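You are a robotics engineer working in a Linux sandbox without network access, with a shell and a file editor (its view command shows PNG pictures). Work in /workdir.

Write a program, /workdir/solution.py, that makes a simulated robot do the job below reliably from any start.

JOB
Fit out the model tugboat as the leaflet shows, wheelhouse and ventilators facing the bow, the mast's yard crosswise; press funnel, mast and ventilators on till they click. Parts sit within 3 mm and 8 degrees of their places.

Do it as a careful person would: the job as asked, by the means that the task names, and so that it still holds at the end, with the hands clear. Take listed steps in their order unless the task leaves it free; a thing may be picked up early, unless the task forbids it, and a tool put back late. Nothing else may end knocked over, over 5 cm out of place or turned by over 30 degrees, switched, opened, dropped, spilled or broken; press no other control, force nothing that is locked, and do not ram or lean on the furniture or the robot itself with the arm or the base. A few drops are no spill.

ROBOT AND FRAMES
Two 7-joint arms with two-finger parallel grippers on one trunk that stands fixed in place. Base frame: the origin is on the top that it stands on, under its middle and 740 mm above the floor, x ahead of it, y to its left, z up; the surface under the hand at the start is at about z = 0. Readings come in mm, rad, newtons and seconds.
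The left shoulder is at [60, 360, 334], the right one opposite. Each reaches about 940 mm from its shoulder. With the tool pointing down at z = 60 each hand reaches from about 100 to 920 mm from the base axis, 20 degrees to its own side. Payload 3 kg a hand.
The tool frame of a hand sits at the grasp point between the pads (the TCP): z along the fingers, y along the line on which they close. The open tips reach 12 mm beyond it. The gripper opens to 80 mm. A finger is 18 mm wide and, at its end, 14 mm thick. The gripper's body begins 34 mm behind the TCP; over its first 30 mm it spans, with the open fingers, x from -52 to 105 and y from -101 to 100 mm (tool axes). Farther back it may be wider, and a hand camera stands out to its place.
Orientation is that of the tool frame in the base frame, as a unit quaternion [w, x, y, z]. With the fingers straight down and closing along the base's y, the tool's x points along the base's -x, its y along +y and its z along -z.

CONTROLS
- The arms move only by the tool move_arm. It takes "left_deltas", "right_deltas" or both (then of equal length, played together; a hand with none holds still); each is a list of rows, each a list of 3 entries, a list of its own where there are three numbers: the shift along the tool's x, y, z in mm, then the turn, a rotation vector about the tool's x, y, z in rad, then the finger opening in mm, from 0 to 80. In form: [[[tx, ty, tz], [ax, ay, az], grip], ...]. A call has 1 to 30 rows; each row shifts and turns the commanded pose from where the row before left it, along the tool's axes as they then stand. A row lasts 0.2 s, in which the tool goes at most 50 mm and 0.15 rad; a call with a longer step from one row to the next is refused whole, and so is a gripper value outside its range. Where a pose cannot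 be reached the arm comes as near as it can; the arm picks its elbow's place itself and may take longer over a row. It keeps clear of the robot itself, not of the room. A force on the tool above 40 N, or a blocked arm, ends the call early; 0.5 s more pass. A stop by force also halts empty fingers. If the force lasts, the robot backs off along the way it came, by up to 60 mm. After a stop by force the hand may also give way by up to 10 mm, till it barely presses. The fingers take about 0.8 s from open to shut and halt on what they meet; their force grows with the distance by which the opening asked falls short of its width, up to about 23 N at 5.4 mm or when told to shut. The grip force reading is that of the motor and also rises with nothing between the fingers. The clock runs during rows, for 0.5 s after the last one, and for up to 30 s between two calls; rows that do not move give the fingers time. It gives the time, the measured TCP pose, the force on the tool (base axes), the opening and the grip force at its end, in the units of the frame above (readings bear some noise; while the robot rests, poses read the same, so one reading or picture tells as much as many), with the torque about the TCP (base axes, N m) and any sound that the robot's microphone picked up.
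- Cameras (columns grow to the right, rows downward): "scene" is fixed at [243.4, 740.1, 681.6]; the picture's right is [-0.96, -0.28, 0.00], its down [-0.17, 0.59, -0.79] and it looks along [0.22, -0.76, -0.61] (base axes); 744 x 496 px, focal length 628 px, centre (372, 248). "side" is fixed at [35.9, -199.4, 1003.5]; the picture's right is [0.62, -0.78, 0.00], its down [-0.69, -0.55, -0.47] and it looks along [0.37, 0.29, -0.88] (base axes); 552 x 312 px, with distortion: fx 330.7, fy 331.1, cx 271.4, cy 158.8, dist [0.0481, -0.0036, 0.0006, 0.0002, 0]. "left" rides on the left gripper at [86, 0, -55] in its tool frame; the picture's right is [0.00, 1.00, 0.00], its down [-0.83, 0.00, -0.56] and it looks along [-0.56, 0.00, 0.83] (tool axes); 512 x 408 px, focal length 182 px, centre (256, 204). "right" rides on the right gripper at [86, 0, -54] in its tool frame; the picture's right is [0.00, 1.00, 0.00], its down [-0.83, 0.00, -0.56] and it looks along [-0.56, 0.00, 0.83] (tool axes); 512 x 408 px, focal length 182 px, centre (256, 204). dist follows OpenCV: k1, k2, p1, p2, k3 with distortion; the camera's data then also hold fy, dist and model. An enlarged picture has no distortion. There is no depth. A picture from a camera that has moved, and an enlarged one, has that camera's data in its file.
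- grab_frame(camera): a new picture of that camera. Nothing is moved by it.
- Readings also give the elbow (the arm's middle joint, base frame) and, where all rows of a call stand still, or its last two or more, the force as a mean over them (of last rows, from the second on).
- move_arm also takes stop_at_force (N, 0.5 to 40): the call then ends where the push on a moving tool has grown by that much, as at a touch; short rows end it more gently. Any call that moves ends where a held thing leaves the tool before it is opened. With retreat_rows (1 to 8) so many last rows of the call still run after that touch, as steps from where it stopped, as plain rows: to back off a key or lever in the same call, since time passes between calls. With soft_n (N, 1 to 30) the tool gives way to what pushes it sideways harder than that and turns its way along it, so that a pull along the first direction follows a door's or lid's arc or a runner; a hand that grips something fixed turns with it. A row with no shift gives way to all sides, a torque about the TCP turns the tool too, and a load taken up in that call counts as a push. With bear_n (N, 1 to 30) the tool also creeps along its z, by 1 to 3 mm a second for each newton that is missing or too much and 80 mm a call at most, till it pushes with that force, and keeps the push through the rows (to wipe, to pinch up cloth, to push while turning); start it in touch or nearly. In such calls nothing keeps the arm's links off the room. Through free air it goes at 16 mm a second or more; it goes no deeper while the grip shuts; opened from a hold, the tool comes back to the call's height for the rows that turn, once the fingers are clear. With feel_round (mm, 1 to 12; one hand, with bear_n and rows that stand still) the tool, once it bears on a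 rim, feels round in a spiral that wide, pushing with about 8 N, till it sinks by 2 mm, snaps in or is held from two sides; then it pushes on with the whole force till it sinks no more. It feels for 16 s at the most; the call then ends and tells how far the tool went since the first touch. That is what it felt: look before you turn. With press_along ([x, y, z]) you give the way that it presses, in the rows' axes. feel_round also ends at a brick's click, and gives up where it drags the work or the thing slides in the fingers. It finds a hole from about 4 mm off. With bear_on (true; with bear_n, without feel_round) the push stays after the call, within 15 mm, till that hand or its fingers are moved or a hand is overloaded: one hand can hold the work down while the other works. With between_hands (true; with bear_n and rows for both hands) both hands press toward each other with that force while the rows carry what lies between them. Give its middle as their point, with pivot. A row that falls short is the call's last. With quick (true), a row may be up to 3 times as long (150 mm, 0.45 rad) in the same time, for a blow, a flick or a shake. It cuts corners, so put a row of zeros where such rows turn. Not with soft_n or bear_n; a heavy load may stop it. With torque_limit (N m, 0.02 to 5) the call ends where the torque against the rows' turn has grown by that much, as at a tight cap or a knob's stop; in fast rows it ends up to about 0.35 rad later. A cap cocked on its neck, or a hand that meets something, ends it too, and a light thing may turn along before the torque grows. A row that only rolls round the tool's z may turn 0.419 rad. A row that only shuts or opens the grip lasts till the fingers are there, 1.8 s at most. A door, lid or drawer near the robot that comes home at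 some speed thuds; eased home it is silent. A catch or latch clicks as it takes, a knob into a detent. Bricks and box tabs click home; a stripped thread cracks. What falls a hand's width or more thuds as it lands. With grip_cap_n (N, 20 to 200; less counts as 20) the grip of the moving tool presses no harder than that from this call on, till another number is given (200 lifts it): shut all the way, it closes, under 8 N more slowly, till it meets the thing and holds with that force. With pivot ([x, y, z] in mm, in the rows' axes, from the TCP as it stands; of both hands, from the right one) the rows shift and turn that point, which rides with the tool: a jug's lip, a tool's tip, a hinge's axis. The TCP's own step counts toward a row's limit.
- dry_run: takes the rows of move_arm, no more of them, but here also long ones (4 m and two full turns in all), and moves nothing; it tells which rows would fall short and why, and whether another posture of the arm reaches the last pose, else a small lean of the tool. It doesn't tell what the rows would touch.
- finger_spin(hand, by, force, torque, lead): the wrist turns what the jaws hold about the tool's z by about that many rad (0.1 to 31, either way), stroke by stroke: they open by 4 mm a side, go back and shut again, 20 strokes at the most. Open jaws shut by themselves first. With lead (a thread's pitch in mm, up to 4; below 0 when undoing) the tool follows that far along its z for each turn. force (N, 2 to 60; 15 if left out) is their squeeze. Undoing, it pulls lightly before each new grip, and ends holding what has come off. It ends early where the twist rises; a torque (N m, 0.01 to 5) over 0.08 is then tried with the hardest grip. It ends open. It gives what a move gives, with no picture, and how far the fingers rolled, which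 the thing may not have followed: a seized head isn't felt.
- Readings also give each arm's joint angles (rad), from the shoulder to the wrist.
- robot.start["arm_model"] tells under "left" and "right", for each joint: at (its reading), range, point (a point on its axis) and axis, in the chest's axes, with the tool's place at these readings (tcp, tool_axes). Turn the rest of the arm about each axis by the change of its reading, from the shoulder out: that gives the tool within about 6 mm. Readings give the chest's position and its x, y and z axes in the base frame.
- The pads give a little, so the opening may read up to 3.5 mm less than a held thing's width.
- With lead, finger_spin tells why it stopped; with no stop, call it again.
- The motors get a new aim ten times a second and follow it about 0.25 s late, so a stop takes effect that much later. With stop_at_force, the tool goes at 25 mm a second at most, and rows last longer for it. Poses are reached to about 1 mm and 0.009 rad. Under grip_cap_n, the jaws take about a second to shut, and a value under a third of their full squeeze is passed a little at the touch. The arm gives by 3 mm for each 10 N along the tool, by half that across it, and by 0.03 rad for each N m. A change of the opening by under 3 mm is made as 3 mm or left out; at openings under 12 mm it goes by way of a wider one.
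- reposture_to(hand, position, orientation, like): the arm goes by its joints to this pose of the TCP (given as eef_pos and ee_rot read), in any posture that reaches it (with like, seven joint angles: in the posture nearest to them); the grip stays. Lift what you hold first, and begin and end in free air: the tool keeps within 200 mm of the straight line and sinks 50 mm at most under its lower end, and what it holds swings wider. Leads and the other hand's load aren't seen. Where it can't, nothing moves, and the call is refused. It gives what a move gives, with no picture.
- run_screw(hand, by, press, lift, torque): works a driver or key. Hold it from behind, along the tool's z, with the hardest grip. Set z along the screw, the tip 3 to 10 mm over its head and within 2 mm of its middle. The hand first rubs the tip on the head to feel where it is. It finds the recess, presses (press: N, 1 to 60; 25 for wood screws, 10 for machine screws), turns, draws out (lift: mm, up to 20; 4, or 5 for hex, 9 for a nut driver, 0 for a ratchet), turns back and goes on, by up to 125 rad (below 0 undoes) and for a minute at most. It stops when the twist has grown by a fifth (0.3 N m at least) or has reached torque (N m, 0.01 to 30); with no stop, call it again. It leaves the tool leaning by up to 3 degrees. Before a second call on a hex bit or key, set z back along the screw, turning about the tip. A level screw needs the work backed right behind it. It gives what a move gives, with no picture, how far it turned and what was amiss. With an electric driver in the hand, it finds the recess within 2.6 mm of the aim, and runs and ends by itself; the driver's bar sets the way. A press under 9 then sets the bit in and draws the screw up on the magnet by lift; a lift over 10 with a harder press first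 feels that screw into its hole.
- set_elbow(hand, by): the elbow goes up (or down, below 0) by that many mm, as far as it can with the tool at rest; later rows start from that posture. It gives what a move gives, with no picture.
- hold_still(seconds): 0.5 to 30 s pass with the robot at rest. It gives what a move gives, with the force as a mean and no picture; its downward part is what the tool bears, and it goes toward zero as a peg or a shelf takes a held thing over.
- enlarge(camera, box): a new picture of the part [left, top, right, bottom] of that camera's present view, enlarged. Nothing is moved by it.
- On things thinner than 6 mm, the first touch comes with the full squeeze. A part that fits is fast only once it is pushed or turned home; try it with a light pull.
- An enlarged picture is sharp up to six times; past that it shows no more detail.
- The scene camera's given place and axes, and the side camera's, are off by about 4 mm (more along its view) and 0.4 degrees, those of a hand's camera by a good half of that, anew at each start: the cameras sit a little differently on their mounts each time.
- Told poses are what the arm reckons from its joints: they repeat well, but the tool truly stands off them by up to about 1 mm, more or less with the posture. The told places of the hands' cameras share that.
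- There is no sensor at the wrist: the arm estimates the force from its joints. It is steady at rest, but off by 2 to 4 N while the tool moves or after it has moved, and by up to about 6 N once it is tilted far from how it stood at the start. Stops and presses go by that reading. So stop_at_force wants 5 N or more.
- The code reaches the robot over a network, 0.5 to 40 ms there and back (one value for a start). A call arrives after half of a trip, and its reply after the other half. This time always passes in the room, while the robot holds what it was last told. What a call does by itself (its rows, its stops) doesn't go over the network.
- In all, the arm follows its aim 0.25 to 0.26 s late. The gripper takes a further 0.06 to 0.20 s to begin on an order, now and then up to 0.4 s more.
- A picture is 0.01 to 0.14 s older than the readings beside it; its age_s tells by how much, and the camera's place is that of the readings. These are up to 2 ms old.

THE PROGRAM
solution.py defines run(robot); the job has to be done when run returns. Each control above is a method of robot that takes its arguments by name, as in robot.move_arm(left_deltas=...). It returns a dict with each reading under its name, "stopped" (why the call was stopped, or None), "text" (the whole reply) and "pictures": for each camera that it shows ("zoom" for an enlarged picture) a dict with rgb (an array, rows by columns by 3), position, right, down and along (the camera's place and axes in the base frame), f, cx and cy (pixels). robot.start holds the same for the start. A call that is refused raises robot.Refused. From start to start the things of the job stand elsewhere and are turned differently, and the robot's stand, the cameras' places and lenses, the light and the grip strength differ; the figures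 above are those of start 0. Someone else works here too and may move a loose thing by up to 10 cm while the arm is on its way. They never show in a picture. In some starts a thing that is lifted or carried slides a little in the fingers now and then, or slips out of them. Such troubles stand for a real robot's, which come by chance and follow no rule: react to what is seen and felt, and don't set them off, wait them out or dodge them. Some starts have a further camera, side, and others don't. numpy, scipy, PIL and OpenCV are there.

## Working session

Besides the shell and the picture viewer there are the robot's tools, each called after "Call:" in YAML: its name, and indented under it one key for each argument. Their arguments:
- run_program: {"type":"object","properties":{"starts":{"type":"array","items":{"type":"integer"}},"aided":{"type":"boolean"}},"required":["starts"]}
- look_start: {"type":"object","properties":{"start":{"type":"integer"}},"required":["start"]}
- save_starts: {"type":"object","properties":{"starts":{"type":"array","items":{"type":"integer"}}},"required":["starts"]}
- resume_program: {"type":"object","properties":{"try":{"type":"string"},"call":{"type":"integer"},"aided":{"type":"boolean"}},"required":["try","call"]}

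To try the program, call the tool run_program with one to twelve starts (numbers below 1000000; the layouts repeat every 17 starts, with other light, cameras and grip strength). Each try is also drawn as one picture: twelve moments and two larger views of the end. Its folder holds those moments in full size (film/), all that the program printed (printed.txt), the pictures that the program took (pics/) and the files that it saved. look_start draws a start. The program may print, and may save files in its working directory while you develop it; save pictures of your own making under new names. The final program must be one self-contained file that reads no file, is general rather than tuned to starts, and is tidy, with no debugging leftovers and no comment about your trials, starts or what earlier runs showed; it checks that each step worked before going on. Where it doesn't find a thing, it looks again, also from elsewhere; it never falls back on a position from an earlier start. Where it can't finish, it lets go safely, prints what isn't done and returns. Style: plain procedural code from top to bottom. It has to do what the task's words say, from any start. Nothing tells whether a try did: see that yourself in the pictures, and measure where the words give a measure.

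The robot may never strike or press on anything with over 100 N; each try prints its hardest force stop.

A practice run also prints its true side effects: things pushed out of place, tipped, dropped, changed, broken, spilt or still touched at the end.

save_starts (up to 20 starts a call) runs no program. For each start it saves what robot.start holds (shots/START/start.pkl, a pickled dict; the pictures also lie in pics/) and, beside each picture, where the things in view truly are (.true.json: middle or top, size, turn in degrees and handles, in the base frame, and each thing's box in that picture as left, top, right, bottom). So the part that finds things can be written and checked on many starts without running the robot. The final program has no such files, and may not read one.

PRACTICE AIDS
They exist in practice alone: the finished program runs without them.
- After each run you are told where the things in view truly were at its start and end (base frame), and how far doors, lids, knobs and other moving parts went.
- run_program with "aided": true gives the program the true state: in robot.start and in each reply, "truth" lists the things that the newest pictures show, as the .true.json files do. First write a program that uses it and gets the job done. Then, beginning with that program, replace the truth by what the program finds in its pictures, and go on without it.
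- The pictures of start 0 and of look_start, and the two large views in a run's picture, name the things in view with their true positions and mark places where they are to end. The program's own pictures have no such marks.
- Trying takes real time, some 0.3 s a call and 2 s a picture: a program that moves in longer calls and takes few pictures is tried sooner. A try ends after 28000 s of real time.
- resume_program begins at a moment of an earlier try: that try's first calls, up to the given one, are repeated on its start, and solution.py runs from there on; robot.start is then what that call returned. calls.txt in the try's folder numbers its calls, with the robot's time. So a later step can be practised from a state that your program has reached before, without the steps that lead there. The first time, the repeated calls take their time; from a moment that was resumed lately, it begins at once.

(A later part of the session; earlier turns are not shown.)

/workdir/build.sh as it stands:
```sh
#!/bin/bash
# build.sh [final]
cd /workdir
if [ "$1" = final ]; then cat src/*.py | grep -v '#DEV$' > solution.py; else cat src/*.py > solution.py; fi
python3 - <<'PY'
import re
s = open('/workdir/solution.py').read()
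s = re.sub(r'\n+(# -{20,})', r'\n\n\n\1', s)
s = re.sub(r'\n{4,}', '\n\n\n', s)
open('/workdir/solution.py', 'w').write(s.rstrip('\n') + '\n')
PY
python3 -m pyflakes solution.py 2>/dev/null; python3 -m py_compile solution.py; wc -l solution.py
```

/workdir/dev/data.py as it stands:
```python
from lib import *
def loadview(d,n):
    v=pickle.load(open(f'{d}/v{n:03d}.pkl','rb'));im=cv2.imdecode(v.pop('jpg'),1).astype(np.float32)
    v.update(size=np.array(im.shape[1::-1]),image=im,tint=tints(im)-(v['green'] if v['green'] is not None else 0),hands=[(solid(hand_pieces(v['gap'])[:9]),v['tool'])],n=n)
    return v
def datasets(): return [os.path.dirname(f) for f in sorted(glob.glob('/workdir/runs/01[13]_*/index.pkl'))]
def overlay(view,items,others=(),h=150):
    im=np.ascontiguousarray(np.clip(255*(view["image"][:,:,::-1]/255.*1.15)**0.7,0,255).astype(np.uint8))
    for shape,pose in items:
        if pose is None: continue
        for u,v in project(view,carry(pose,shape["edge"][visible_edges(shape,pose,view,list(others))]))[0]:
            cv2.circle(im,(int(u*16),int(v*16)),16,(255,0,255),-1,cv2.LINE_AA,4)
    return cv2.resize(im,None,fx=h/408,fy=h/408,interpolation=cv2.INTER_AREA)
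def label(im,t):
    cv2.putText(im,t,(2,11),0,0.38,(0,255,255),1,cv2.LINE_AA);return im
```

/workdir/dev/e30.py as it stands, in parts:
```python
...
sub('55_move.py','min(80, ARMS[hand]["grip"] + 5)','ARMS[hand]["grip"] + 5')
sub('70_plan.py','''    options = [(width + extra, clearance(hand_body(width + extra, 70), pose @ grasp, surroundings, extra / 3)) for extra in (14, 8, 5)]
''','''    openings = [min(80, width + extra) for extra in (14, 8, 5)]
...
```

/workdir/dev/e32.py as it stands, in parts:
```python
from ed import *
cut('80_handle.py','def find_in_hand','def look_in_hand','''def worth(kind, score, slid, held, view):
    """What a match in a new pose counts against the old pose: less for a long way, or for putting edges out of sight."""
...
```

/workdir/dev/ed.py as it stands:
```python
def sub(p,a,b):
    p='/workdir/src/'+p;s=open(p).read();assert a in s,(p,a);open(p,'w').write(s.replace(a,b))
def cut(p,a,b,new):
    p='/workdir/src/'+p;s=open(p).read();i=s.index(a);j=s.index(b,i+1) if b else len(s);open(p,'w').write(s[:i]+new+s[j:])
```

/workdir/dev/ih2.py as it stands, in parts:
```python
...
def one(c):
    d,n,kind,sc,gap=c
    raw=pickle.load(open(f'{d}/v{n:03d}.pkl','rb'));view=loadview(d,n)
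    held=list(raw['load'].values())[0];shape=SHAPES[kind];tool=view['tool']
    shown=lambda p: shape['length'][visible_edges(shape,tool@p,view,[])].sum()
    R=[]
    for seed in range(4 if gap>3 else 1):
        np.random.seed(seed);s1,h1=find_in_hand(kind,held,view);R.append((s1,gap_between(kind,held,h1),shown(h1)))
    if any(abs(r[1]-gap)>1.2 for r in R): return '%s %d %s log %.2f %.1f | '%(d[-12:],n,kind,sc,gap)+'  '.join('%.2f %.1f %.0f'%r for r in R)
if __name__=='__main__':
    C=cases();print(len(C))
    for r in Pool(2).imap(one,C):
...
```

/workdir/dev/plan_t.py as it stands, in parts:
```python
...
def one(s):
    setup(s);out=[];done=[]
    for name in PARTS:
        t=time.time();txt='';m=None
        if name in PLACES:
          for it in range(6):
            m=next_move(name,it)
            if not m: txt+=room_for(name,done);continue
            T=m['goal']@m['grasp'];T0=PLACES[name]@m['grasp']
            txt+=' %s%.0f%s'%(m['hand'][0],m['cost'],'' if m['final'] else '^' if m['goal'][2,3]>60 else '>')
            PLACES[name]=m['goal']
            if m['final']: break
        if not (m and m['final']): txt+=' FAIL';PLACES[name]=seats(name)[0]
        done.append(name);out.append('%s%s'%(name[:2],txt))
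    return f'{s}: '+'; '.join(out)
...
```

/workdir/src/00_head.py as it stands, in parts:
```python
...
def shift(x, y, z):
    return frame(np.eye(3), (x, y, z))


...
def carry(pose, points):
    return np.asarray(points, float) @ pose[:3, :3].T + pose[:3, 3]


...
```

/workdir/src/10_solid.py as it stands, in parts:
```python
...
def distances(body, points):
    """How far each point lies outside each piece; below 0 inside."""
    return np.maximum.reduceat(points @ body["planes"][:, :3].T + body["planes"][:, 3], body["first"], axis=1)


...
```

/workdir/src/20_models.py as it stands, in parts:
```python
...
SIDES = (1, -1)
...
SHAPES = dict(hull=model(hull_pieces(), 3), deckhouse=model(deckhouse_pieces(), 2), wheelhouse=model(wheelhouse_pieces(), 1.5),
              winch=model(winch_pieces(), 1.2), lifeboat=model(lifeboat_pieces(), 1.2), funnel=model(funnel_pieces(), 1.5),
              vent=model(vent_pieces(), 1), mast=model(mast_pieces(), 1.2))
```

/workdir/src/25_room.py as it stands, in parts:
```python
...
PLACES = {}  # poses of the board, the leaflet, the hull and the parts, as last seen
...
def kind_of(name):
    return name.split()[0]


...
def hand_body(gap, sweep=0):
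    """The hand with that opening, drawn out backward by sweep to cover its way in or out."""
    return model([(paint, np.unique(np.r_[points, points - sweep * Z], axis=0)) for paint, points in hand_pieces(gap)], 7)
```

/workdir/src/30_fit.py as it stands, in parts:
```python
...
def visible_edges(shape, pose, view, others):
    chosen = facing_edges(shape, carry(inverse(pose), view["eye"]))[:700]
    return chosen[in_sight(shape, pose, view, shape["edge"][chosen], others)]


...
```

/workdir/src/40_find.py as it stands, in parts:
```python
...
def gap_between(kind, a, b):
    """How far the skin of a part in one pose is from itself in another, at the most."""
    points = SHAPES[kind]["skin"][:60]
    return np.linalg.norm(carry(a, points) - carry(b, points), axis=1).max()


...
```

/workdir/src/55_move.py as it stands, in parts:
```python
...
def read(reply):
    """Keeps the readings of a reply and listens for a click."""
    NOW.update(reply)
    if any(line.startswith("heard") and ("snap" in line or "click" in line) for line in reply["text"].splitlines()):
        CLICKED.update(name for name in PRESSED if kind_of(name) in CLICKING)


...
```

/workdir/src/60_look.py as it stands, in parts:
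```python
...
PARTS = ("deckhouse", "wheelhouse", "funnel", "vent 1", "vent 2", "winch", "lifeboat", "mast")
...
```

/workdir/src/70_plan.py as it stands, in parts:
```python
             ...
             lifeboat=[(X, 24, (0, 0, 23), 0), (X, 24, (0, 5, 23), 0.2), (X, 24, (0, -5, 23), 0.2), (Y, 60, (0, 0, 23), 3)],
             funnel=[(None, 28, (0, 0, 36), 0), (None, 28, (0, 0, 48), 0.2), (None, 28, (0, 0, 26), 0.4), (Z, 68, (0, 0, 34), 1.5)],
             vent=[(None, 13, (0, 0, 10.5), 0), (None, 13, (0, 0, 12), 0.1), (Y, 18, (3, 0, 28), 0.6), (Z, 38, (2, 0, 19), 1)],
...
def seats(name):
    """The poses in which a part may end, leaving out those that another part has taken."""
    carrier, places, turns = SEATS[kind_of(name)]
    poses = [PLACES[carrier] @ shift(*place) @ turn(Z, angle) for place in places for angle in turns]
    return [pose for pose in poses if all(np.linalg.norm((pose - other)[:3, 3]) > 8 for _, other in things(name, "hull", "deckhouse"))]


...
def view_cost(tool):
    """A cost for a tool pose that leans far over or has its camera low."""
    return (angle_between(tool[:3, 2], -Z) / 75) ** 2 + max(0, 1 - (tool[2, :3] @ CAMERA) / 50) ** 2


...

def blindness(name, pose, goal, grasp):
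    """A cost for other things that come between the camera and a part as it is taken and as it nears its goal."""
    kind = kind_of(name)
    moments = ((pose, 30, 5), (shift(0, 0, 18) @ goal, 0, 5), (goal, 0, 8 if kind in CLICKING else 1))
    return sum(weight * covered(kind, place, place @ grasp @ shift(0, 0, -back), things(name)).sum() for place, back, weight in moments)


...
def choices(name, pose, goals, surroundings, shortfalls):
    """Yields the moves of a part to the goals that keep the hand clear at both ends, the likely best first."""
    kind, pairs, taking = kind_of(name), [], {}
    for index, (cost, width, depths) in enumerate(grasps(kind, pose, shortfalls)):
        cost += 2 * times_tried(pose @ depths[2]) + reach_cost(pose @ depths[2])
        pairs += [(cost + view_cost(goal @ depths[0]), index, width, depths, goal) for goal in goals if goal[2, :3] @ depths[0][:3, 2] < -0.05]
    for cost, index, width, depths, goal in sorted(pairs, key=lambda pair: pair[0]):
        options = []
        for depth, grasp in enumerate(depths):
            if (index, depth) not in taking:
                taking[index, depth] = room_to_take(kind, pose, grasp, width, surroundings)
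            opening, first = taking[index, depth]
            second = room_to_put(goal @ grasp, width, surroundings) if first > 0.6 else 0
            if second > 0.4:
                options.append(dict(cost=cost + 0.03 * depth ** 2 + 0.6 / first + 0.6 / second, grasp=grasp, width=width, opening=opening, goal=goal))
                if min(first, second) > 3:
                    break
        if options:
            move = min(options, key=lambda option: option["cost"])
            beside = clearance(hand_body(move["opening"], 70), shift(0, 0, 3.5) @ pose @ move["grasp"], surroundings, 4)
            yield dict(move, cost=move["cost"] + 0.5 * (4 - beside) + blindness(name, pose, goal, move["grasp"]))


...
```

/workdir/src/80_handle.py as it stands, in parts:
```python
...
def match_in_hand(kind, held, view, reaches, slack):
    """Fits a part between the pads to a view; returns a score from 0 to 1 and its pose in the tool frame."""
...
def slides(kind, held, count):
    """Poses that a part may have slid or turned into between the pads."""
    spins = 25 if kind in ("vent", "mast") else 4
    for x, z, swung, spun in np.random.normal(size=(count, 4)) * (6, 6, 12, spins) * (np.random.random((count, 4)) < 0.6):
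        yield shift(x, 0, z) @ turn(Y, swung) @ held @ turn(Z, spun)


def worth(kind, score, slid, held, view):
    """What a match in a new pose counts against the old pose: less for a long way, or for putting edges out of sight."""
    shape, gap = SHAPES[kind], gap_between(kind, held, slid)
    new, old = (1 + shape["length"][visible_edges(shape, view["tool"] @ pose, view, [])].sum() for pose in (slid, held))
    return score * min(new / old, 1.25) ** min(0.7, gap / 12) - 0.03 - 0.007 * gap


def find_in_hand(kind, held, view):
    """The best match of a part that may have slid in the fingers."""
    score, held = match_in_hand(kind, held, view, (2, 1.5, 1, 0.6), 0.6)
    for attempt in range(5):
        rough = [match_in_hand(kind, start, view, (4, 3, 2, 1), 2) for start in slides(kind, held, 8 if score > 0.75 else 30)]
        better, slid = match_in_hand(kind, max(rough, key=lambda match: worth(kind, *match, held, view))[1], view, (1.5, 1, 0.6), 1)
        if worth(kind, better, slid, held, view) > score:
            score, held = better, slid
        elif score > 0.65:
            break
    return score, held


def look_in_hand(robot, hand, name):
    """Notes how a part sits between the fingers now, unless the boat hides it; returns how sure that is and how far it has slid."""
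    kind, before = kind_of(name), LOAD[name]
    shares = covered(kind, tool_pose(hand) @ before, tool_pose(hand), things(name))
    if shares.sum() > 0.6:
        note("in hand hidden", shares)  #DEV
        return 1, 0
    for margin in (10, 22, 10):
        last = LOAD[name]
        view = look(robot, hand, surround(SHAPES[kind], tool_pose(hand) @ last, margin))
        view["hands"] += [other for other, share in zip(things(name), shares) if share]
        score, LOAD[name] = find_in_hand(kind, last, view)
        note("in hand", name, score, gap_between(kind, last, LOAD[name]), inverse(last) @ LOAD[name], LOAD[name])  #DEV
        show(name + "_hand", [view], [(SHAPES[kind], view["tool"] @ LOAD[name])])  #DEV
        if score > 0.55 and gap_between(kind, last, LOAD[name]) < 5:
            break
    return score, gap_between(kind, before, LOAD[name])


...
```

```bash
cd /workdir/dev && cat > e33.py <<'EOF'
from ed import *
cut('80_handle.py','def worth','def look_in_hand','''def worth(kind, score, slid, held, view):
    """What a match in a new pose counts against the old pose: less for a long way, or for putting edges out of sight."""
    shape = SHAPES[kind]
    new, old = (1 + shape["length"][visible_edges(shape, view["tool"] @ pose, view, [])].sum() for pose in (slid, held))
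    return score * np.clip(new / old, 0.8, 1) ** 0.7 - 0.03 - 0.007 * gap_between(kind, held, slid)


def find_in_hand(kind, held, view):
    """The best match of a part that may have slid in the fingers."""
    merit, held = best = match_in_hand(kind, held, view, (2, 1.5, 1, 0.6), 0.6)
    for _ in range(5):
        starts = [start for pose in (held, best[1]) for start in slides(kind, pose, 4 if best[0] > 0.75 else 16)]
        rough = [match_in_hand(kind, start, view, (4, 3, 2, 1), 2) for start in starts]
        slid = match_in_hand(kind, max(rough, key=lambda match: worth(kind, *match, held, view))[1], view, (1.5, 1, 0.6), 1)
        if worth(kind, *slid, held, view) > merit:
            merit, best = worth(kind, *slid, held, view) + 0.01, slid
        elif best[0] > 0.65:
            break
    return best


''')
EOF
python3 e33.py; sed -i 's/C=cases();print(len(C))/C=[c for i,c in enumerate(cases()) if c[4]>3 or c[3]<0.66 or i%12==0];print(len(C))/; s/range(4 if gap>3 else 1)/range(3 if gap>3 else 1)/' ih2.py; export OMP_NUM_THREADS=1 OPENBLAS_NUM_THREADS=1; time timeout 550 python3 ih2.py
```

```text
350
s/022_start6 112 vent log 0.61 6.3 | 0.54 0.1 163  0.54 0.1 163  0.54 0.1 163
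s/022_start6 123 vent log 0.70 8.3 | 0.70 8.1 135  0.69 8.3 138  0.52 0.2 162
s/022_start6 130 vent log 0.59 8.9 | 0.49 0.1 163  0.49 0.1 163  0.49 0.1 163
s/022_start6 142 vent log 0.65 9.6 | 0.66 7.7 140  0.49 0.3 163  0.66 7.9 142
025_start111 363 vent log 0.69 7.8 | 0.55 4.5 161  0.46 0.2 172  0.46 0.2 172
025_start111 432 winch log 0.70 3.4 | 0.64 0.2 261  0.64 0.2 261  0.64 0.2 261
028_start122 46 vent log 0.79 8.4 | 0.77 2.5 164  0.77 2.5 165  0.77 2.5 164
028_start122 82 vent log 0.74 12.2 | 0.74 3.0 159  0.73 3.0 159  0.74 3.0 159
real	4m50.958s
user	9m37.346s
sys	0m0.222s
```

```bash
cd /workdir/dev && cat > e34.py <<'EOF'
from ed import *
sub('70_plan.py','''def blindness(''','''def peg_cost(tool, width):
    """A cost for a tool pose in which the fingers open near the pegs of the aft deck, where they could rest on one."""
    pegs = carry(PLACES["hull"], [(x, 9 * s, z) for x in (-122, -80) for s in SIDES for z in (5, 11)])
    return 0.4 * max(0, 9 - distances(hand_body(width + 14), carry(inverse(tool), pegs)).min())


def blindness(''')
sub('70_plan.py','''        pairs += [(cost + view_cost(goal @ depths[0]), index, width, depths, goal) for goal in goals if goal[2, :3] @ depths[0][:3, 2] < -0.05]
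''','''        pairs += [(cost + view_cost(goal @ depths[0]) + (kind == "vent" and peg_cost(goal @ depths[1], width)), index, width, depths, goal)
                  for goal in goals if goal[2, :3] @ depths[0][:3, 2] < -0.05]
''')
EOF
python3 e34.py; python3 - <<'EOF'
p='/workdir/dev/plan_t.py';s=open(p).read()
s=s.replace("            PLACES[name]=m['goal']\n","            if m['goal'][2,3]>60 and not m['final']: txt+='(peg%.1f)'%peg_cost(shift(0,0,3)@T,m['width'])\n            if m['width']>60: txt+='W'\n            PLACES[name]=m['goal']\n")
s=s.replace("        t=time.time();txt='';m=None\n        if name in PLACES:","        t=time.time();txt='';m=None\n        if os.environ.get('ONLY') and kind_of(name) not in os.environ['ONLY']: PLACES[name]=seats(name)[0] if PARTS.index(name)<5 else PLACES.get(name,seats(name)[0]);done.append(name);continue\n        if name in PLACES:")
open(p,'w').write(s)
EOF
export OMP_NUM_THREADS=1 OPENBLAS_NUM_THREADS=1; time ONLY="vent funnel" timeout 560 python3 plan_t.py
```

```text
0: fu l2; ve l2; ve r1> r5
1: fu l2; ve r2> l2; ve r1> l3
2: fu r4; ve push10 r3> l3; ve r3> r5
3: fu r3; ve r7^(peg3.6) l1; ve r1> r4
4: fu l3; ve l1> r3; ve r2> r4
5: fu r1> l3; ve r3; ve r4
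6: fu r3; ve r4^(peg2.2) r2; ve r4^(peg2.8) l2
7: fu r2; ve r5; ve r3
8: fu r3; ve r3> r4; ve r7> l3
9: fu r3; ve away:winch push7 r3> l3; ve push12 r4> r4
10: fu r1> r3; ve r3; ve r3
11: fu r3; ve r1> l4; ve r2
12: fu l3; ve r4; ve r5> r4^(peg2.9) l2
13: fu r1> r3; ve r2> r4; ve r4
14: fu r3; ve r3> r5; ve r5^(peg3.2) l1^(peg0.0) l3
15: fu r2; ve r1> r4; ve r1> l6
16: fu l3; ve r1> r4; ve r1> r5
real	8m3.795s
user	15m52.012s
sys	0m0.594s
```

```bash
cd /workdir/dev && python3 - <<'EOF'
from ed import *
sub('70_plan.py','[(x, 9 * s, z) for x in (-122, -80) for s in SIDES for z in (5, 11)]','[(x, 9 * s, 4) for x in (-122, -80) for s in SIDES]')
sub('70_plan.py','0.4 * max(0, 9 - distances','0.5 * max(0, 8 - distances')
EOF
export OMP_NUM_THREADS=1 OPENBLAS_NUM_THREADS=1; time ONLY="vent funnel" timeout 400 python3 plan_t.py 3 6 12 14
```

```text
3: fu r3; ve r6^(peg1.4) l1; ve r1> r4
6: fu r3; ve r3^(peg0.1) r2; ve r3^(peg0.0) l2
12: fu l3; ve r4; ve r5> r3^(peg0.6) l2
14: fu r3; ve r2> r4; ve r5^(peg0.9) l1^(peg0.0) l3
real	2m44.193s
user	4m17.133s
sys	0m0.159s
```

```bash
cd /workdir/dev && python3 - <<'EOF'
from ed import *
sub('70_plan.py','(Z, 68, (0, 0, 34), 1.5)','(Z, 68, (0, 0, 34), 3)')
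EOF
cd .. && ./build.sh final && python3 dev/lint.py | grep -v "unused local"; grep -c DEV solution.py; cp solution.py dev/final_v2.py; diff dev/final_v1.py dev/final_v2.py
```

```text
1921 solution.py
unused {'resting', 'run'}
0
909,910c909,910
<     ARMS[hand]["grip"] = float(opening)
<     act(robot.move_arm, **{hand + "_deltas": [[[0, 0, 0], [0, 0, 0], float(opening)]] * 3})
---
>     ARMS[hand]["grip"] = float(np.clip(opening, 0, 80))
>     act(robot.move_arm, **{hand + "_deltas": [[[0, 0, 0], [0, 0, 0], ARMS[hand]["grip"]]] * 3})
919c919
<         set_grip(robot, hand, min(80, ARMS[hand]["grip"] + 5))
---
>         set_grip(robot, hand, ARMS[hand]["grip"] + 5)
1282c1282
<              funnel=[(None, 28, (0, 0, 36), 0), (None, 28, (0, 0, 48), 0.2), (None, 28, (0, 0, 26), 0.4), (Z, 68, (0, 0, 34), 1.5)],
---
>              funnel=[(None, 28, (0, 0, 36), 0), (None, 28, (0, 0, 48), 0.2), (None, 28, (0, 0, 26), 0.4), (Z, 68, (0, 0, 34), 3)],
1287a1288
> DEEP, SHALLOW = (1, 4, 6, 7.5, 9), (10, 11, 12, 13.2, 14.5)  # how far the grasp point may stay short of a part's middle
1317c1318
< def grasps(kind, pose):
---
> def grasps(kind, pose, shortfalls=DEEP):
1332c1333
<                        [frame(axes, middle - depth * ahead) for depth in (1, 4, 6, 7.5, 9)])
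---
>                        [frame(axes, middle - short * ahead) for short in shortfalls])
1351a1353,1358
> def peg_cost(tool, width):
>     """A cost for a tool pose in which the fingers open near the pegs of the aft deck, where they could rest on one."""
>     pegs = carry(PLACES["hull"], [(x, 9 * s, 4) for x in (-122, -80) for s in SIDES])
>     return 0.5 * max(0, 8 - distances(hand_body(width + 14), carry(inverse(tool), pegs)).min())
> 
> 
1370c1377,1378
<     options = [(width + extra, clearance(hand_body(width + extra, 70), pose @ grasp, surroundings, extra / 3)) for extra in (14, 8, 5)]
---
>     openings = [min(80, width + extra) for extra in (14, 8, 5)]
>     options = [(opening, clearance(hand_body(opening, 70), pose @ grasp, surroundings, (opening - width) / 3)) for opening in openings]
1381c1389
< def choices(name, pose, goals, surroundings):
---
> def choices(name, pose, goals, surroundings, shortfalls):
1384c1392
<     for index, (cost, width, depths) in enumerate(grasps(kind, pose)):
---
>     for index, (cost, width, depths) in enumerate(grasps(kind, pose, shortfalls)):
1386c1394,1395
<         pairs += [(cost + view_cost(goal @ depths[0]), index, width, depths, goal) for goal in goals if goal[2, :3] @ depths[0][:3, 2] < -0.05]
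---
>         pairs += [(cost + view_cost(goal @ depths[0]) + (kind == "vent" and peg_cost(goal @ depths[1], width)), index, width, depths, goal)
>                   for goal in goals if goal[2, :3] @ depths[0][:3, 2] < -0.05]
1414c1423
< def plan(name, pose, goals, slack=0):
---
> def plan(name, pose, goals, slack=0, shortfalls=DEEP):
1421c1430
<     moves = choices(name, pose, raised, scene_for_hand(name))
---
>     moves = choices(name, pose, raised, scene_for_hand(name), shortfalls)
1543a1553,1559
> def worth(kind, score, slid, held, view):
>     """What a match in a new pose counts against the old pose: less for a long way, or for putting edges out of sight."""
>     shape = SHAPES[kind]
>     new, old = (1 + shape["length"][visible_edges(shape, view["tool"] @ pose, view, [])].sum() for pose in (slid, held))
>     return score * np.clip(new / old, 0.8, 1) ** 0.7 - 0.03 - 0.007 * gap_between(kind, held, slid)
> 
> 
1546,1552c1562,1569
<     score, held = match_in_hand(kind, held, view, (2, 1.5, 1, 0.6), 0.6)
<     for attempt in range(5):
<         rough = best_of(match_in_hand(kind, start, view, (4, 3, 2, 1), 2) for start in slides(kind, held, 8 if score > 0.75 else 30))[1]
<         better, slid = match_in_hand(kind, rough, view, (1.5, 1, 0.6), 1)
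<         if better > score + 0.03 + 0.007 * gap_between(kind, held, slid):
<             score, held = better, slid
<         elif score > 0.65:
---
>     merit, held = best = match_in_hand(kind, held, view, (2, 1.5, 1, 0.6), 0.6)
>     for _ in range(5):
>         starts = [start for pose in (held, best[1]) for start in slides(kind, pose, 4 if best[0] > 0.75 else 16)]
>         rough = [match_in_hand(kind, start, view, (4, 3, 2, 1), 2) for start in starts]
>         slid = match_in_hand(kind, max(rough, key=lambda match: worth(kind, *match, held, view))[1], view, (1.5, 1, 0.6), 1)
>         if worth(kind, *slid, held, view) > merit:
>             merit, best = worth(kind, *slid, held, view) + 0.01, slid
>         elif best[0] > 0.65:
1554c1571
<     return score, held
---
>     return best
1715c1732
<     set_grip(robot, hand, min(80, best_opening(kind_of(name), pose, inverse(pose) @ raised, held_width(hand), scene(name))[0]))
---
>     set_grip(robot, hand, best_opening(kind_of(name), pose, inverse(pose) @ raised, held_width(hand), scene(name))[0])
1754c1771,1772
<         glide(robot, hand, shift(0, 0, -1.5) @ goal, 1.5, stop_at_force=6)
---
>         glide(robot, hand, shift(0, 0, -3) @ goal, 1.5, stop_at_force=6)
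>         glide(robot, hand, shift(0, 0, -1.2) @ tool_pose(hand))  # the fingers then sink from under any overhang as they open
1826,1827c1844,1845
< def make_room(robot, name):
<     """For a part that cannot be taken where it lies: moves a loose neighbour away, or else pushes the part itself."""
---
> def make_room(robot, name, attempt):
>     """For a part that cannot be taken where it lies: moves a loose neighbour away, or else picks the part out or pushes it."""
1829,1831c1847,1851
<     for other in [other for other in PARTS if other in PLACES and other not in (name, *FITTED)]:
<         if near.query(carry(PLACES[other], SHAPES[kind_of(other)]["dots"]))[0].min() < 35 and inspect(robot, other):
<             move = plan(other, PLACES[other], stands(other)[0], 3)
---
>     neighbours = [other for other in PARTS if other in PLACES and other not in (name, *FITTED)
>                   and near.query(carry(PLACES[other], SHAPES[kind_of(other)]["dots"]))[0].min() < 35]
>     for other in neighbours + [name] * (attempt % 2):
>         if other == name or inspect(robot, other):
>             move = plan(other, PLACES[other], stands(other)[0], 3, SHALLOW if other == name else DEEP)
1843c1863
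<             make_room(robot, name)
---
>             make_room(robot, name, attempt)
```

Call:
run_program:
  starts: [139,146,151,142,148,150,140,143,144,147,149,145]

```text
start 139: the program ran to its end; ended at 1042 s after 687 calls; force stops 0; side effects: none; picture: runs/029_start139/film.png
truly, at the start (base frame, mm): deckhouse middle [205.0, 221.0, 25.0], turned -108.0 degrees; wheelhouse middle [229.0, -58.0, 34.0], turned -39.0 degrees; towing winch middle [286.0, -212.0, 24.0], turned 138.0 degrees; lifeboat middle [306.0, -39.0, 23.0], turned 47.0 degrees; funnel middle [330.0, 175.0, 23.0], turned -84.0 degrees; cowl ventilator middle [174.0, 138.0, 7.0], turned 2.0 degrees; cowl ventilator middle [285.0, 97.0, 16.0], turned -151.0 degrees; mast middle [233.0, -232.0, 14.0], turned 118.0 degrees; tugboat leaflet middle [615.0, -29.0, 133.0], turned -89.0 degrees; tugboat hull middle [410.0, -9.0, 47.0], turned -90.0 degrees
truly, at the end (base frame, mm): deckhouse middle [411.0, 1.0, 93.0], turned -90.0 degrees; wheelhouse middle [411.0, 45.0, 126.0], turned -90.0 degrees; towing winch middle [410.0, -89.0, 90.0], turned 90.0 degrees; lifeboat middle [411.0, -131.0, 89.0], turned -90.0 degrees; funnel middle [411.0, -7.0, 135.0], turned -88.0 degrees; cowl ventilator middle [396.0, -47.0, 120.0], turned -89.0 degrees; cowl ventilator middle [426.0, -47.0, 120.0], turned -90.0 degrees; mast middle [410.0, 97.0, 135.0], turned 90.0 degrees
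lifeboat: it is no longer there
The tugboat is fitted out.

start 146: the program ran to its end; ended at 1138 s after 770 calls; force stops 0; side effects: none; picture: runs/029_start146/film.png
truly, at the start (base frame, mm): deckhouse middle [258.0, 117.0, 27.0], turned -51.0 degrees; wheelhouse middle [298.0, -89.0, 34.0], turned 109.0 degrees; towing winch middle [534.0, -255.0, 11.0], turned 23.0 degrees; lifeboat middle [256.0, -188.0, 23.0], turned -97.0 degrees; funnel middle [407.0, 220.0, 23.0], turned -66.0 degrees; cowl ventilator middle [473.0, 242.0, 16.0], turned -5.0 degrees; cowl ventilator middle [303.0, 256.0, 16.0], turned 123.0 degrees; mast middle [210.0, -99.0, 11.0], turned 177.0 degrees; tugboat leaflet middle [619.0, 33.0, 133.0], turned -87.0 degrees; tugboat hull middle [410.0, -9.0, 47.0], turned -90.0 degrees; green project board middle [355.0, -9.0, 9.0], turned -90.0 degrees
truly, at the end (base frame, mm): deckhouse middle [410.0, 1.0, 93.0], turned -90.0 degrees; wheelhouse middle [410.0, 44.0, 126.0], turned -90.0 degrees; towing winch middle [410.0, -89.0, 90.0], turned -89.0 degrees; lifeboat middle [410.0, -131.0, 89.0], turned -90.0 degrees; funnel middle [410.0, -7.0, 135.0], turned -72.0 degrees; cowl ventilator middle [395.0, -47.0, 120.0], turned -90.0 degrees; cowl ventilator middle [425.0, -47.0, 120.0], turned -90.0 degrees; mast middle [410.0, 97.0, 135.0], turned 90.0 degrees
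deckhouse: it has left the fingers
deckhouse: it has left the fingers
funnel: it has left the fingers
The tugboat is fitted out.

start 151: the program ran to its end; ended at 2032 s after 1288 calls; force stops 0; side effects: none; picture: runs/029_start151/film.png
truly, at the start (base frame, mm): deckhouse middle [219.0, 68.0, 27.0], turned 9.0 degrees; wheelhouse middle [265.0, -39.0, 34.0], turned -89.0 degrees; towing winch middle [152.0, -169.0, 21.0], turned 123.0 degrees; lifeboat middle [224.0, -116.0, 23.0], turned 98.0 degrees; funnel middle [377.0, 225.0, 23.0], turned -11.0 degrees; cowl ventilator middle [235.0, 134.0, 16.0], turned 130.0 degrees; cowl ventilator middle [209.0, 182.0, 16.0], turned -55.0 degrees; mast middle [359.0, -242.0, 14.0], turned 34.0 degrees; tugboat leaflet middle [569.0, 55.0, 133.0], turned -90.0 degrees; tugboat hull middle [360.0, -9.0, 47.0], turned -90.0 degrees; green project board middle [305.0, -9.0, 9.0], turned -90.0 degrees
truly, at the end (base frame, mm): deckhouse middle [360.0, 0.0, 93.0], turned -90.0 degrees; wheelhouse middle [361.0, 44.0, 126.0], turned -90.0 degrees; towing winch middle [360.0, -90.0, 90.0], turned 90.0 degrees; lifeboat middle [360.0, -132.0, 89.0], turned -90.0 degrees; funnel middle [360.0, -8.0, 135.0], turned 64.0 degrees; cowl ventilator middle [375.0, -48.0, 120.0], turned -90.0 degrees; cowl ventilator middle [345.0, -48.0, 120.0], turned -90.0 degrees; mast middle [360.0, 97.0, 135.0], turned 90.0 degrees
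vent 1: it is no longer there
winch: the arm does not get there
winch: it does not go on
winch: it has slid too far in the fingers
The tugboat is fitted out.

start 142: the program ran to its end; ended at 1508 s after 904 calls; force stops 0; side effects: none; picture: runs/029_start142/film.png
truly, at the start (base frame, mm): deckhouse middle [247.0, 72.0, 27.0], turned -179.0 degrees; wheelhouse middle [312.0, -71.0, 34.0], turned 83.0 degrees; towing winch middle [243.0, -233.0, 24.0], turned 111.0 degrees; lifeboat middle [197.0, -171.0, 10.0], turned 172.0 degrees; funnel middle [314.0, 173.0, 23.0], turned -52.0 degrees; cowl ventilator middle [518.0, 292.0, 7.0], turned -113.0 degrees; cowl ventilator middle [279.0, 276.0, 12.0], turned 90.0 degrees; mast middle [474.0, -268.0, 13.0], turned -97.0 degrees; tugboat leaflet middle [624.0, 5.0, 133.0], turned -91.0 degrees; tugboat hull middle [410.0, -9.0, 47.0], turned -90.0 degrees; green project board middle [355.0, -9.0, 9.0], turned -90.0 degrees
truly, at the end (base frame, mm): deckhouse middle [411.0, 0.0, 93.0], turned -91.0 degrees; wheelhouse middle [411.0, 44.0, 126.0], turned -91.0 degrees; towing winch middle [410.0, -89.0, 90.0], turned -90.0 degrees; lifeboat middle [410.0, -132.0, 89.0], turned -90.0 degrees; funnel middle [411.0, -8.0, 135.0], turned -85.0 degrees; cowl ventilator middle [425.0, -48.0, 120.0], turned -90.0 degrees; cowl ventilator middle [395.0, -48.0, 120.0], turned -91.0 degrees; mast middle [412.0, 97.0, 135.0], turned 90.0 degrees
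vent 2: it has slid too far in the fingers
vent 2: it is no longer there
The tugboat is fitted out.

start 148: the program ran to its end; ended at 3573 s after 2058 calls; force stops 0; side effects: none; picture: runs/029_start148/film.png
truly, at the start (base frame, mm): deckhouse middle [130.0, 84.0, 27.0], turned -129.0 degrees; wheelhouse middle [99.0, -65.0, 30.0], turned -128.0 degrees; towing winch middle [244.0, -276.0, 24.0], turned 98.0 degrees; lifeboat middle [193.0, -184.0, 23.0], turned 16.0 degrees; funnel middle [224.0, 212.0, 23.0], turned -81.0 degrees; cowl ventilator middle [235.0, 260.0, 16.0], turned 142.0 degrees; cowl ventilator middle [269.0, 286.0, 7.0], turned 101.0 degrees; mast middle [117.0, -172.0, 12.0], turned -116.0 degrees; tugboat leaflet middle [519.0, 10.0, 133.0], turned -87.0 degrees; tugboat hull middle [310.0, -9.0, 47.0], turned -90.0 degrees
truly, at the end (base frame, mm): deckhouse middle [310.0, 1.0, 93.0], turned -90.0 degrees; wheelhouse middle [310.0, 45.0, 126.0], turned -91.0 degrees; towing winch middle [310.0, -89.0, 90.0], turned -90.0 degrees; lifeboat middle [310.0, -131.0, 89.0], turned -90.0 degrees; funnel middle [310.0, -7.0, 135.0], turned -62.0 degrees; cowl ventilator middle [325.0, -47.0, 120.0], turned -90.0 degrees; cowl ventilator middle [295.0, -47.0, 120.0], turned -90.0 degrees; mast middle [77.0, -175.0, 9.0], turned -143.0 degrees
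vent 2: it has slid too far in the fingers
vent 2: it has slid too far in the fingers
vent 2: it is no longer there
mast: the arm does not get there
mast: the arm does not get there
mast: the arm does not get there
mast: the arm does not get there
mast: the arm does not get there
mast: the arm does not get there
mast: the arm does not get there
mast: the arm does not get there
mast: the arm does not get there
mast: the arm does not get there
mast: the arm does not get there
mast: the arm does not get there
mast: the arm does not get there
mast: the arm does not get there
mast: the arm does not get there
mast: the arm does not get there
mast: the arm does not get there
mast: the arm does not get there
mast: the arm does not get there
mast: the arm does not get there
mast: the arm does not get there
mast: the arm does not get there
mast: the arm does not get there
mast: the arm does not get there
mast: the arm does not get there
mast: the arm does not get there
mast: the arm does not get there
mast: the arm does not get there
mast: the arm does not get there
mast: the arm does not get there
mast: the arm does not get there
mast: the arm does not get there
mast: the arm does not get there
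mast: the arm does not get there
mast: the arm does not get there
mast: the arm does not get there
mast: the arm does not get there
mast: the arm does not get there
mast: the arm does not get there
mast: the arm does not get there
mast: the arm does not get there
mast: the arm does not get there
mast: the arm does not get there
mast: the arm does not get there
mast: the arm does not get there
mast: the arm does not get there
mast: the arm does not get there
Not done: mast is not in its place

start 150: the program ran to its end; ended at 891 s after 576 calls; force stops 1, the hardest at 40 N; side effects: none; picture: runs/029_start150/film.png
truly, at the start (base frame, mm): deckhouse middle [232.0, 69.0, 27.0], turned 116.0 degrees; wheelhouse middle [196.0, -65.0, 34.0], turned -121.0 degrees; towing winch middle [258.0, -200.0, 24.0], turned -156.0 degrees; lifeboat middle [185.0, -220.0, 23.0], turned 36.0 degrees; funnel middle [379.0, 198.0, 23.0], turned -135.0 degrees; cowl ventilator middle [429.0, 161.0, 16.0], turned 76.0 degrees; cowl ventilator middle [297.0, 234.0, 7.0], turned 51.0 degrees; mast middle [449.0, -318.0, 12.0], turned -43.0 degrees; tugboat leaflet middle [575.0, -59.0, 133.0], turned -90.0 degrees; tugboat hull middle [360.0, -59.0, 47.0], turned -90.0 degrees
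truly, at the end (base frame, mm): deckhouse middle [360.0, -49.0, 93.0], turned -90.0 degrees; wheelhouse middle [360.0, -5.0, 126.0], turned -90.0 degrees; towing winch middle [360.0, -139.0, 90.0], turned 90.0 degrees; lifeboat middle [360.0, -181.0, 89.0], turned -90.0 degrees; funnel middle [360.0, -57.0, 135.0], turned -88.0 degrees; cowl ventilator middle [376.0, -97.0, 120.0], turned -90.0 degrees; cowl ventilator middle [346.0, -97.0, 120.0], turned -90.0 degrees; mast middle [360.0, 47.0, 135.0], turned 90.0 degrees
The tugboat is fitted out.

start 140: the program ran to its end; ended at 1026 s after 668 calls; force stops 0; side effects: none; picture: runs/029_start140/film.png
truly, at the start (base frame, mm): deckhouse middle [418.0, 221.0, 26.0], turned -110.0 degrees; wheelhouse middle [484.0, -292.0, 34.0], turned -16.0 degrees; towing winch middle [332.0, -181.0, 24.0], turned -16.0 degrees; lifeboat middle [284.0, -291.0, 23.0], turned -97.0 degrees; funnel middle [156.0, -22.0, 14.0], turned 2.0 degrees; cowl ventilator middle [220.0, -80.0, 16.0], turned -11.0 degrees; cowl ventilator middle [224.0, 211.0, 16.0], turned -67.0 degrees; mast middle [258.0, -186.0, 14.0], turned -97.0 degrees; tugboat leaflet middle [627.0, -29.0, 133.0], turned -91.0 degrees; tugboat hull middle [410.0, -59.0, 47.0], turned -90.0 degrees; green project board middle [355.0, -59.0, 9.0], turned -90.0 degrees
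truly, at the end (base frame, mm): deckhouse middle [411.0, -49.0, 93.0], turned -90.0 degrees; wheelhouse middle [411.0, -5.0, 126.0], turned -90.0 degrees; towing winch middle [411.0, -138.0, 90.0], turned 90.0 degrees; lifeboat middle [411.0, -180.0, 89.0], turned -91.0 degrees; funnel middle [411.0, -57.0, 135.0], turned 128.0 degrees; cowl ventilator middle [396.0, -97.0, 120.0], turned -89.0 degrees; cowl ventilator middle [426.0, -97.0, 120.0], turned -90.0 degrees; mast middle [411.0, 48.0, 135.0], turned 90.0 degrees
The tugboat is fitted out.

start 143: the program ran to its end; ended at 1080 s after 730 calls; force stops 0; side effects: none; picture: runs/029_start143/film.png
truly, at the start (base frame, mm): deckhouse middle [205.0, -16.0, 25.0], turned 164.0 degrees; wheelhouse middle [475.0, -396.0, 31.0], turned -55.0 degrees; towing winch middle [204.0, -228.0, 21.0], turned 131.0 degrees; lifeboat middle [370.0, -399.0, 18.0], turned 36.0 degrees; funnel middle [512.0, 242.0, 14.0], turned -107.0 degrees; cowl ventilator middle [264.0, 86.0, 16.0], turned -71.0 degrees; cowl ventilator middle [233.0, 123.0, 16.0], turned 172.0 degrees; mast middle [329.0, -280.0, 14.0], turned -51.0 degrees; tugboat leaflet middle [614.0, -96.0, 133.0], turned -89.0 degrees; tugboat hull middle [410.0, -109.0, 47.0], turned -90.0 degrees; green project board middle [355.0, -109.0, 9.0], turned -90.0 degrees
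truly, at the end (base frame, mm): deckhouse middle [410.0, -99.0, 93.0], turned -90.0 degrees; wheelhouse middle [411.0, -56.0, 126.0], turned -90.0 degrees; towing winch middle [411.0, -189.0, 90.0], turned 90.0 degrees; lifeboat middle [410.0, -231.0, 89.0], turned -90.0 degrees; funnel middle [410.0, -107.0, 135.0], turned -111.0 degrees; cowl ventilator middle [396.0, -148.0, 120.0], turned -90.0 degrees; cowl ventilator middle [426.0, -147.0, 120.0], turned -90.0 degrees; mast middle [410.0, -3.0, 135.0], turned 89.0 degrees
mast: it has left the fingers
The tugboat is fitted out.

start 144: the program ran to its end; ended at 1318 s after 822 calls; force stops 0; side effects: none; picture: runs/029_start144/film.png
truly, at the start (base frame, mm): deckhouse middle [179.0, -20.0, 27.0], turned -115.0 degrees; wheelhouse middle [197.0, -307.0, 34.0], turned 167.0 degrees; towing winch middle [247.0, -209.0, 24.0], turned -128.0 degrees; lifeboat middle [186.0, -191.0, 23.0], turned 173.0 degrees; funnel middle [322.0, 188.0, 23.0], turned -80.0 degrees; cowl ventilator middle [169.0, 153.0, 16.0], turned -125.0 degrees; cowl ventilator middle [221.0, 221.0, 13.0], turned 101.0 degrees; mast middle [394.0, -326.0, 14.0], turned -91.0 degrees; tugboat leaflet middle [569.0, -41.0, 133.0], turned -87.0 degrees; tugboat hull middle [360.0, -59.0, 47.0], turned -90.0 degrees
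truly, at the end (base frame, mm): deckhouse middle [360.0, -49.0, 93.0], turned -90.0 degrees; wheelhouse middle [360.0, -6.0, 126.0], turned -90.0 degrees; towing winch middle [360.0, -139.0, 90.0], turned 90.0 degrees; lifeboat middle [360.0, -181.0, 89.0], turned -90.0 degrees; funnel middle [360.0, -57.0, 135.0], turned 78.0 degrees; cowl ventilator middle [375.0, -97.0, 120.0], turned -89.0 degrees; cowl ventilator middle [345.0, -98.0, 120.0], turned -90.0 degrees; mast middle [360.0, 47.0, 135.0], turned 88.0 degrees
deckhouse: it has left the fingers
vent 2: it has left the fingers
The tugboat is fitted out.

start 147: the program ran to its end; ended at 968 s after 699 calls; force stops 0; side effects: none; picture: runs/029_start147/film.png
truly, at the start (base frame, mm): deckhouse middle [245.0, 50.0, 27.0], turned 163.0 degrees; wheelhouse middle [328.0, 217.0, 34.0], turned 94.0 degrees; towing winch middle [239.0, -239.0, 24.0], turned -39.0 degrees; lifeboat middle [287.0, -125.0, 23.0], turned 109.0 degrees; funnel middle [254.0, 158.0, 23.0], turned -80.0 degrees; cowl ventilator middle [460.0, 273.0, 12.0], turned 117.0 degrees; cowl ventilator middle [199.0, 193.0, 11.0], turned -180.0 degrees; mast middle [201.0, -154.0, 10.0], turned -168.0 degrees; tugboat leaflet middle [615.0, -15.0, 133.0], turned -89.0 degrees; tugboat hull middle [410.0, -9.0, 47.0], turned -90.0 degrees
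truly, at the end (base frame, mm): deckhouse middle [410.0, 1.0, 93.0], turned -90.0 degrees; wheelhouse middle [410.0, 44.0, 126.0], turned -89.0 degrees; towing winch middle [411.0, -89.0, 90.0], turned -90.0 degrees; lifeboat middle [411.0, -131.0, 89.0], turned -90.0 degrees; funnel middle [410.0, -7.0, 135.0], turned -74.0 degrees; cowl ventilator middle [426.0, -47.0, 120.0], turned -89.0 degrees; cowl ventilator middle [396.0, -47.0, 120.0], turned -90.0 degrees; mast middle [410.0, 97.0, 135.0], turned 90.0 degrees
vent 1: it is no longer there
mast: the fingers met something
The tugboat is fitted out.

start 149: the program ran to its end; ended at 3457 s after 2276 calls; force stops 0; side effects: none; picture: runs/029_start149/film.png
truly, at the start (base frame, mm): deckhouse middle [373.0, 248.0, 27.0], turned 156.0 degrees; wheelhouse middle [315.0, -258.0, 34.0], turned -27.0 degrees; towing winch middle [328.0, -102.0, 24.0], turned 97.0 degrees; lifeboat middle [261.0, -250.0, 23.0], turned 172.0 degrees; funnel middle [264.0, 259.0, 23.0], turned -118.0 degrees; cowl ventilator middle [205.0, 77.0, 11.0], turned 119.0 degrees; cowl ventilator middle [221.0, 255.0, 16.0], turned 113.0 degrees; mast middle [209.0, -177.0, 11.0], turned 175.0 degrees; tugboat leaflet middle [619.0, -16.0, 133.0], turned -91.0 degrees; tugboat hull middle [410.0, -9.0, 47.0], turned -90.0 degrees; green project board middle [355.0, -9.0, 9.0], turned -90.0 degrees
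truly, at the end (base frame, mm): deckhouse middle [410.0, 5.0, 93.0], turned -91.0 degrees; wheelhouse middle [411.0, 49.0, 126.0], turned -91.0 degrees; towing winch middle [410.0, -85.0, 90.0], turned -91.0 degrees; lifeboat middle [409.0, -127.0, 89.0], turned -91.0 degrees; funnel middle [472.0, 675.0, 14.0], turned 63.0 degrees; cowl ventilator middle [395.0, -43.0, 120.0], turned -90.0 degrees; cowl ventilator middle [425.0, -43.0, 120.0], turned -90.0 degrees; mast middle [411.0, 101.0, 135.0], turned 89.0 degrees
vent 1: no arm gets there
vent 2: it has left the fingers
vent 2: the fingers met something
vent 2: the fingers met something
vent 2: the fingers met something
vent 2: the fingers met something
vent 2: the fingers met something
vent 2: the fingers met something
vent 2: the fingers met something
Not done: funnel is not in its place

start 145: the program ran to its end; ended at 1378 s after 897 calls; force stops 0; side effects: none; picture: runs/029_start145/film.png
truly, at the start (base frame, mm): deckhouse middle [175.0, 59.0, 27.0], turned 141.0 degrees; wheelhouse middle [262.0, 171.0, 34.0], turned -50.0 degrees; towing winch middle [273.0, 36.0, 24.0], turned 20.0 degrees; lifeboat middle [181.0, -170.0, 23.0], turned 99.0 degrees; funnel middle [177.0, 256.0, 23.0], turned -76.0 degrees; cowl ventilator middle [277.0, -11.0, 16.0], turned 129.0 degrees; cowl ventilator middle [154.0, 203.0, 12.0], turned 180.0 degrees; mast middle [250.0, -195.0, 14.0], turned -70.0 degrees; tugboat leaflet middle [569.0, -37.0, 133.0], turned -93.0 degrees; tugboat hull middle [360.0, -9.0, 47.0], turned -90.0 degrees; green project board middle [305.0, -9.0, 9.0], turned -90.0 degrees
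truly, at the end (base frame, mm): deckhouse middle [360.0, 1.0, 93.0], turned -90.0 degrees; wheelhouse middle [361.0, 44.0, 126.0], turned -90.0 degrees; towing winch middle [360.0, -89.0, 90.0], turned 90.0 degrees; lifeboat middle [360.0, -131.0, 89.0], turned -90.0 degrees; funnel middle [360.0, -7.0, 135.0], turned 73.0 degrees; cowl ventilator middle [346.0, -48.0, 120.0], turned -90.0 degrees; cowl ventilator middle [376.0, -48.0, 120.0], turned -88.0 degrees; mast middle [360.0, 97.0, 135.0], turned 89.0 degrees
vent 2: it is no longer there
The tugboat is fitted out.
```

```bash
cd /workdir; cat runs/029_start149/printed.txt | head; ls runs/029_start149/film
```

```text
vent 1: no arm gets there
vent 2: it has left the fingers
vent 2: the fingers met something
vent 2: the fingers met something
vent 2: the fingers met something
vent 2: the fingers met something
vent 2: the fingers met something
vent 2: the fingers met something
vent 2: the fingers met something
Not done: funnel is not in its place
00_0s.png
01_55s.png
02_147s.png
03_275s.png
04_434s.png
05_745s.png
06_1167s.png
07_1461s.png
08_1833s.png
09_2254s.png
10_3103s.png
11_3457s.png
```

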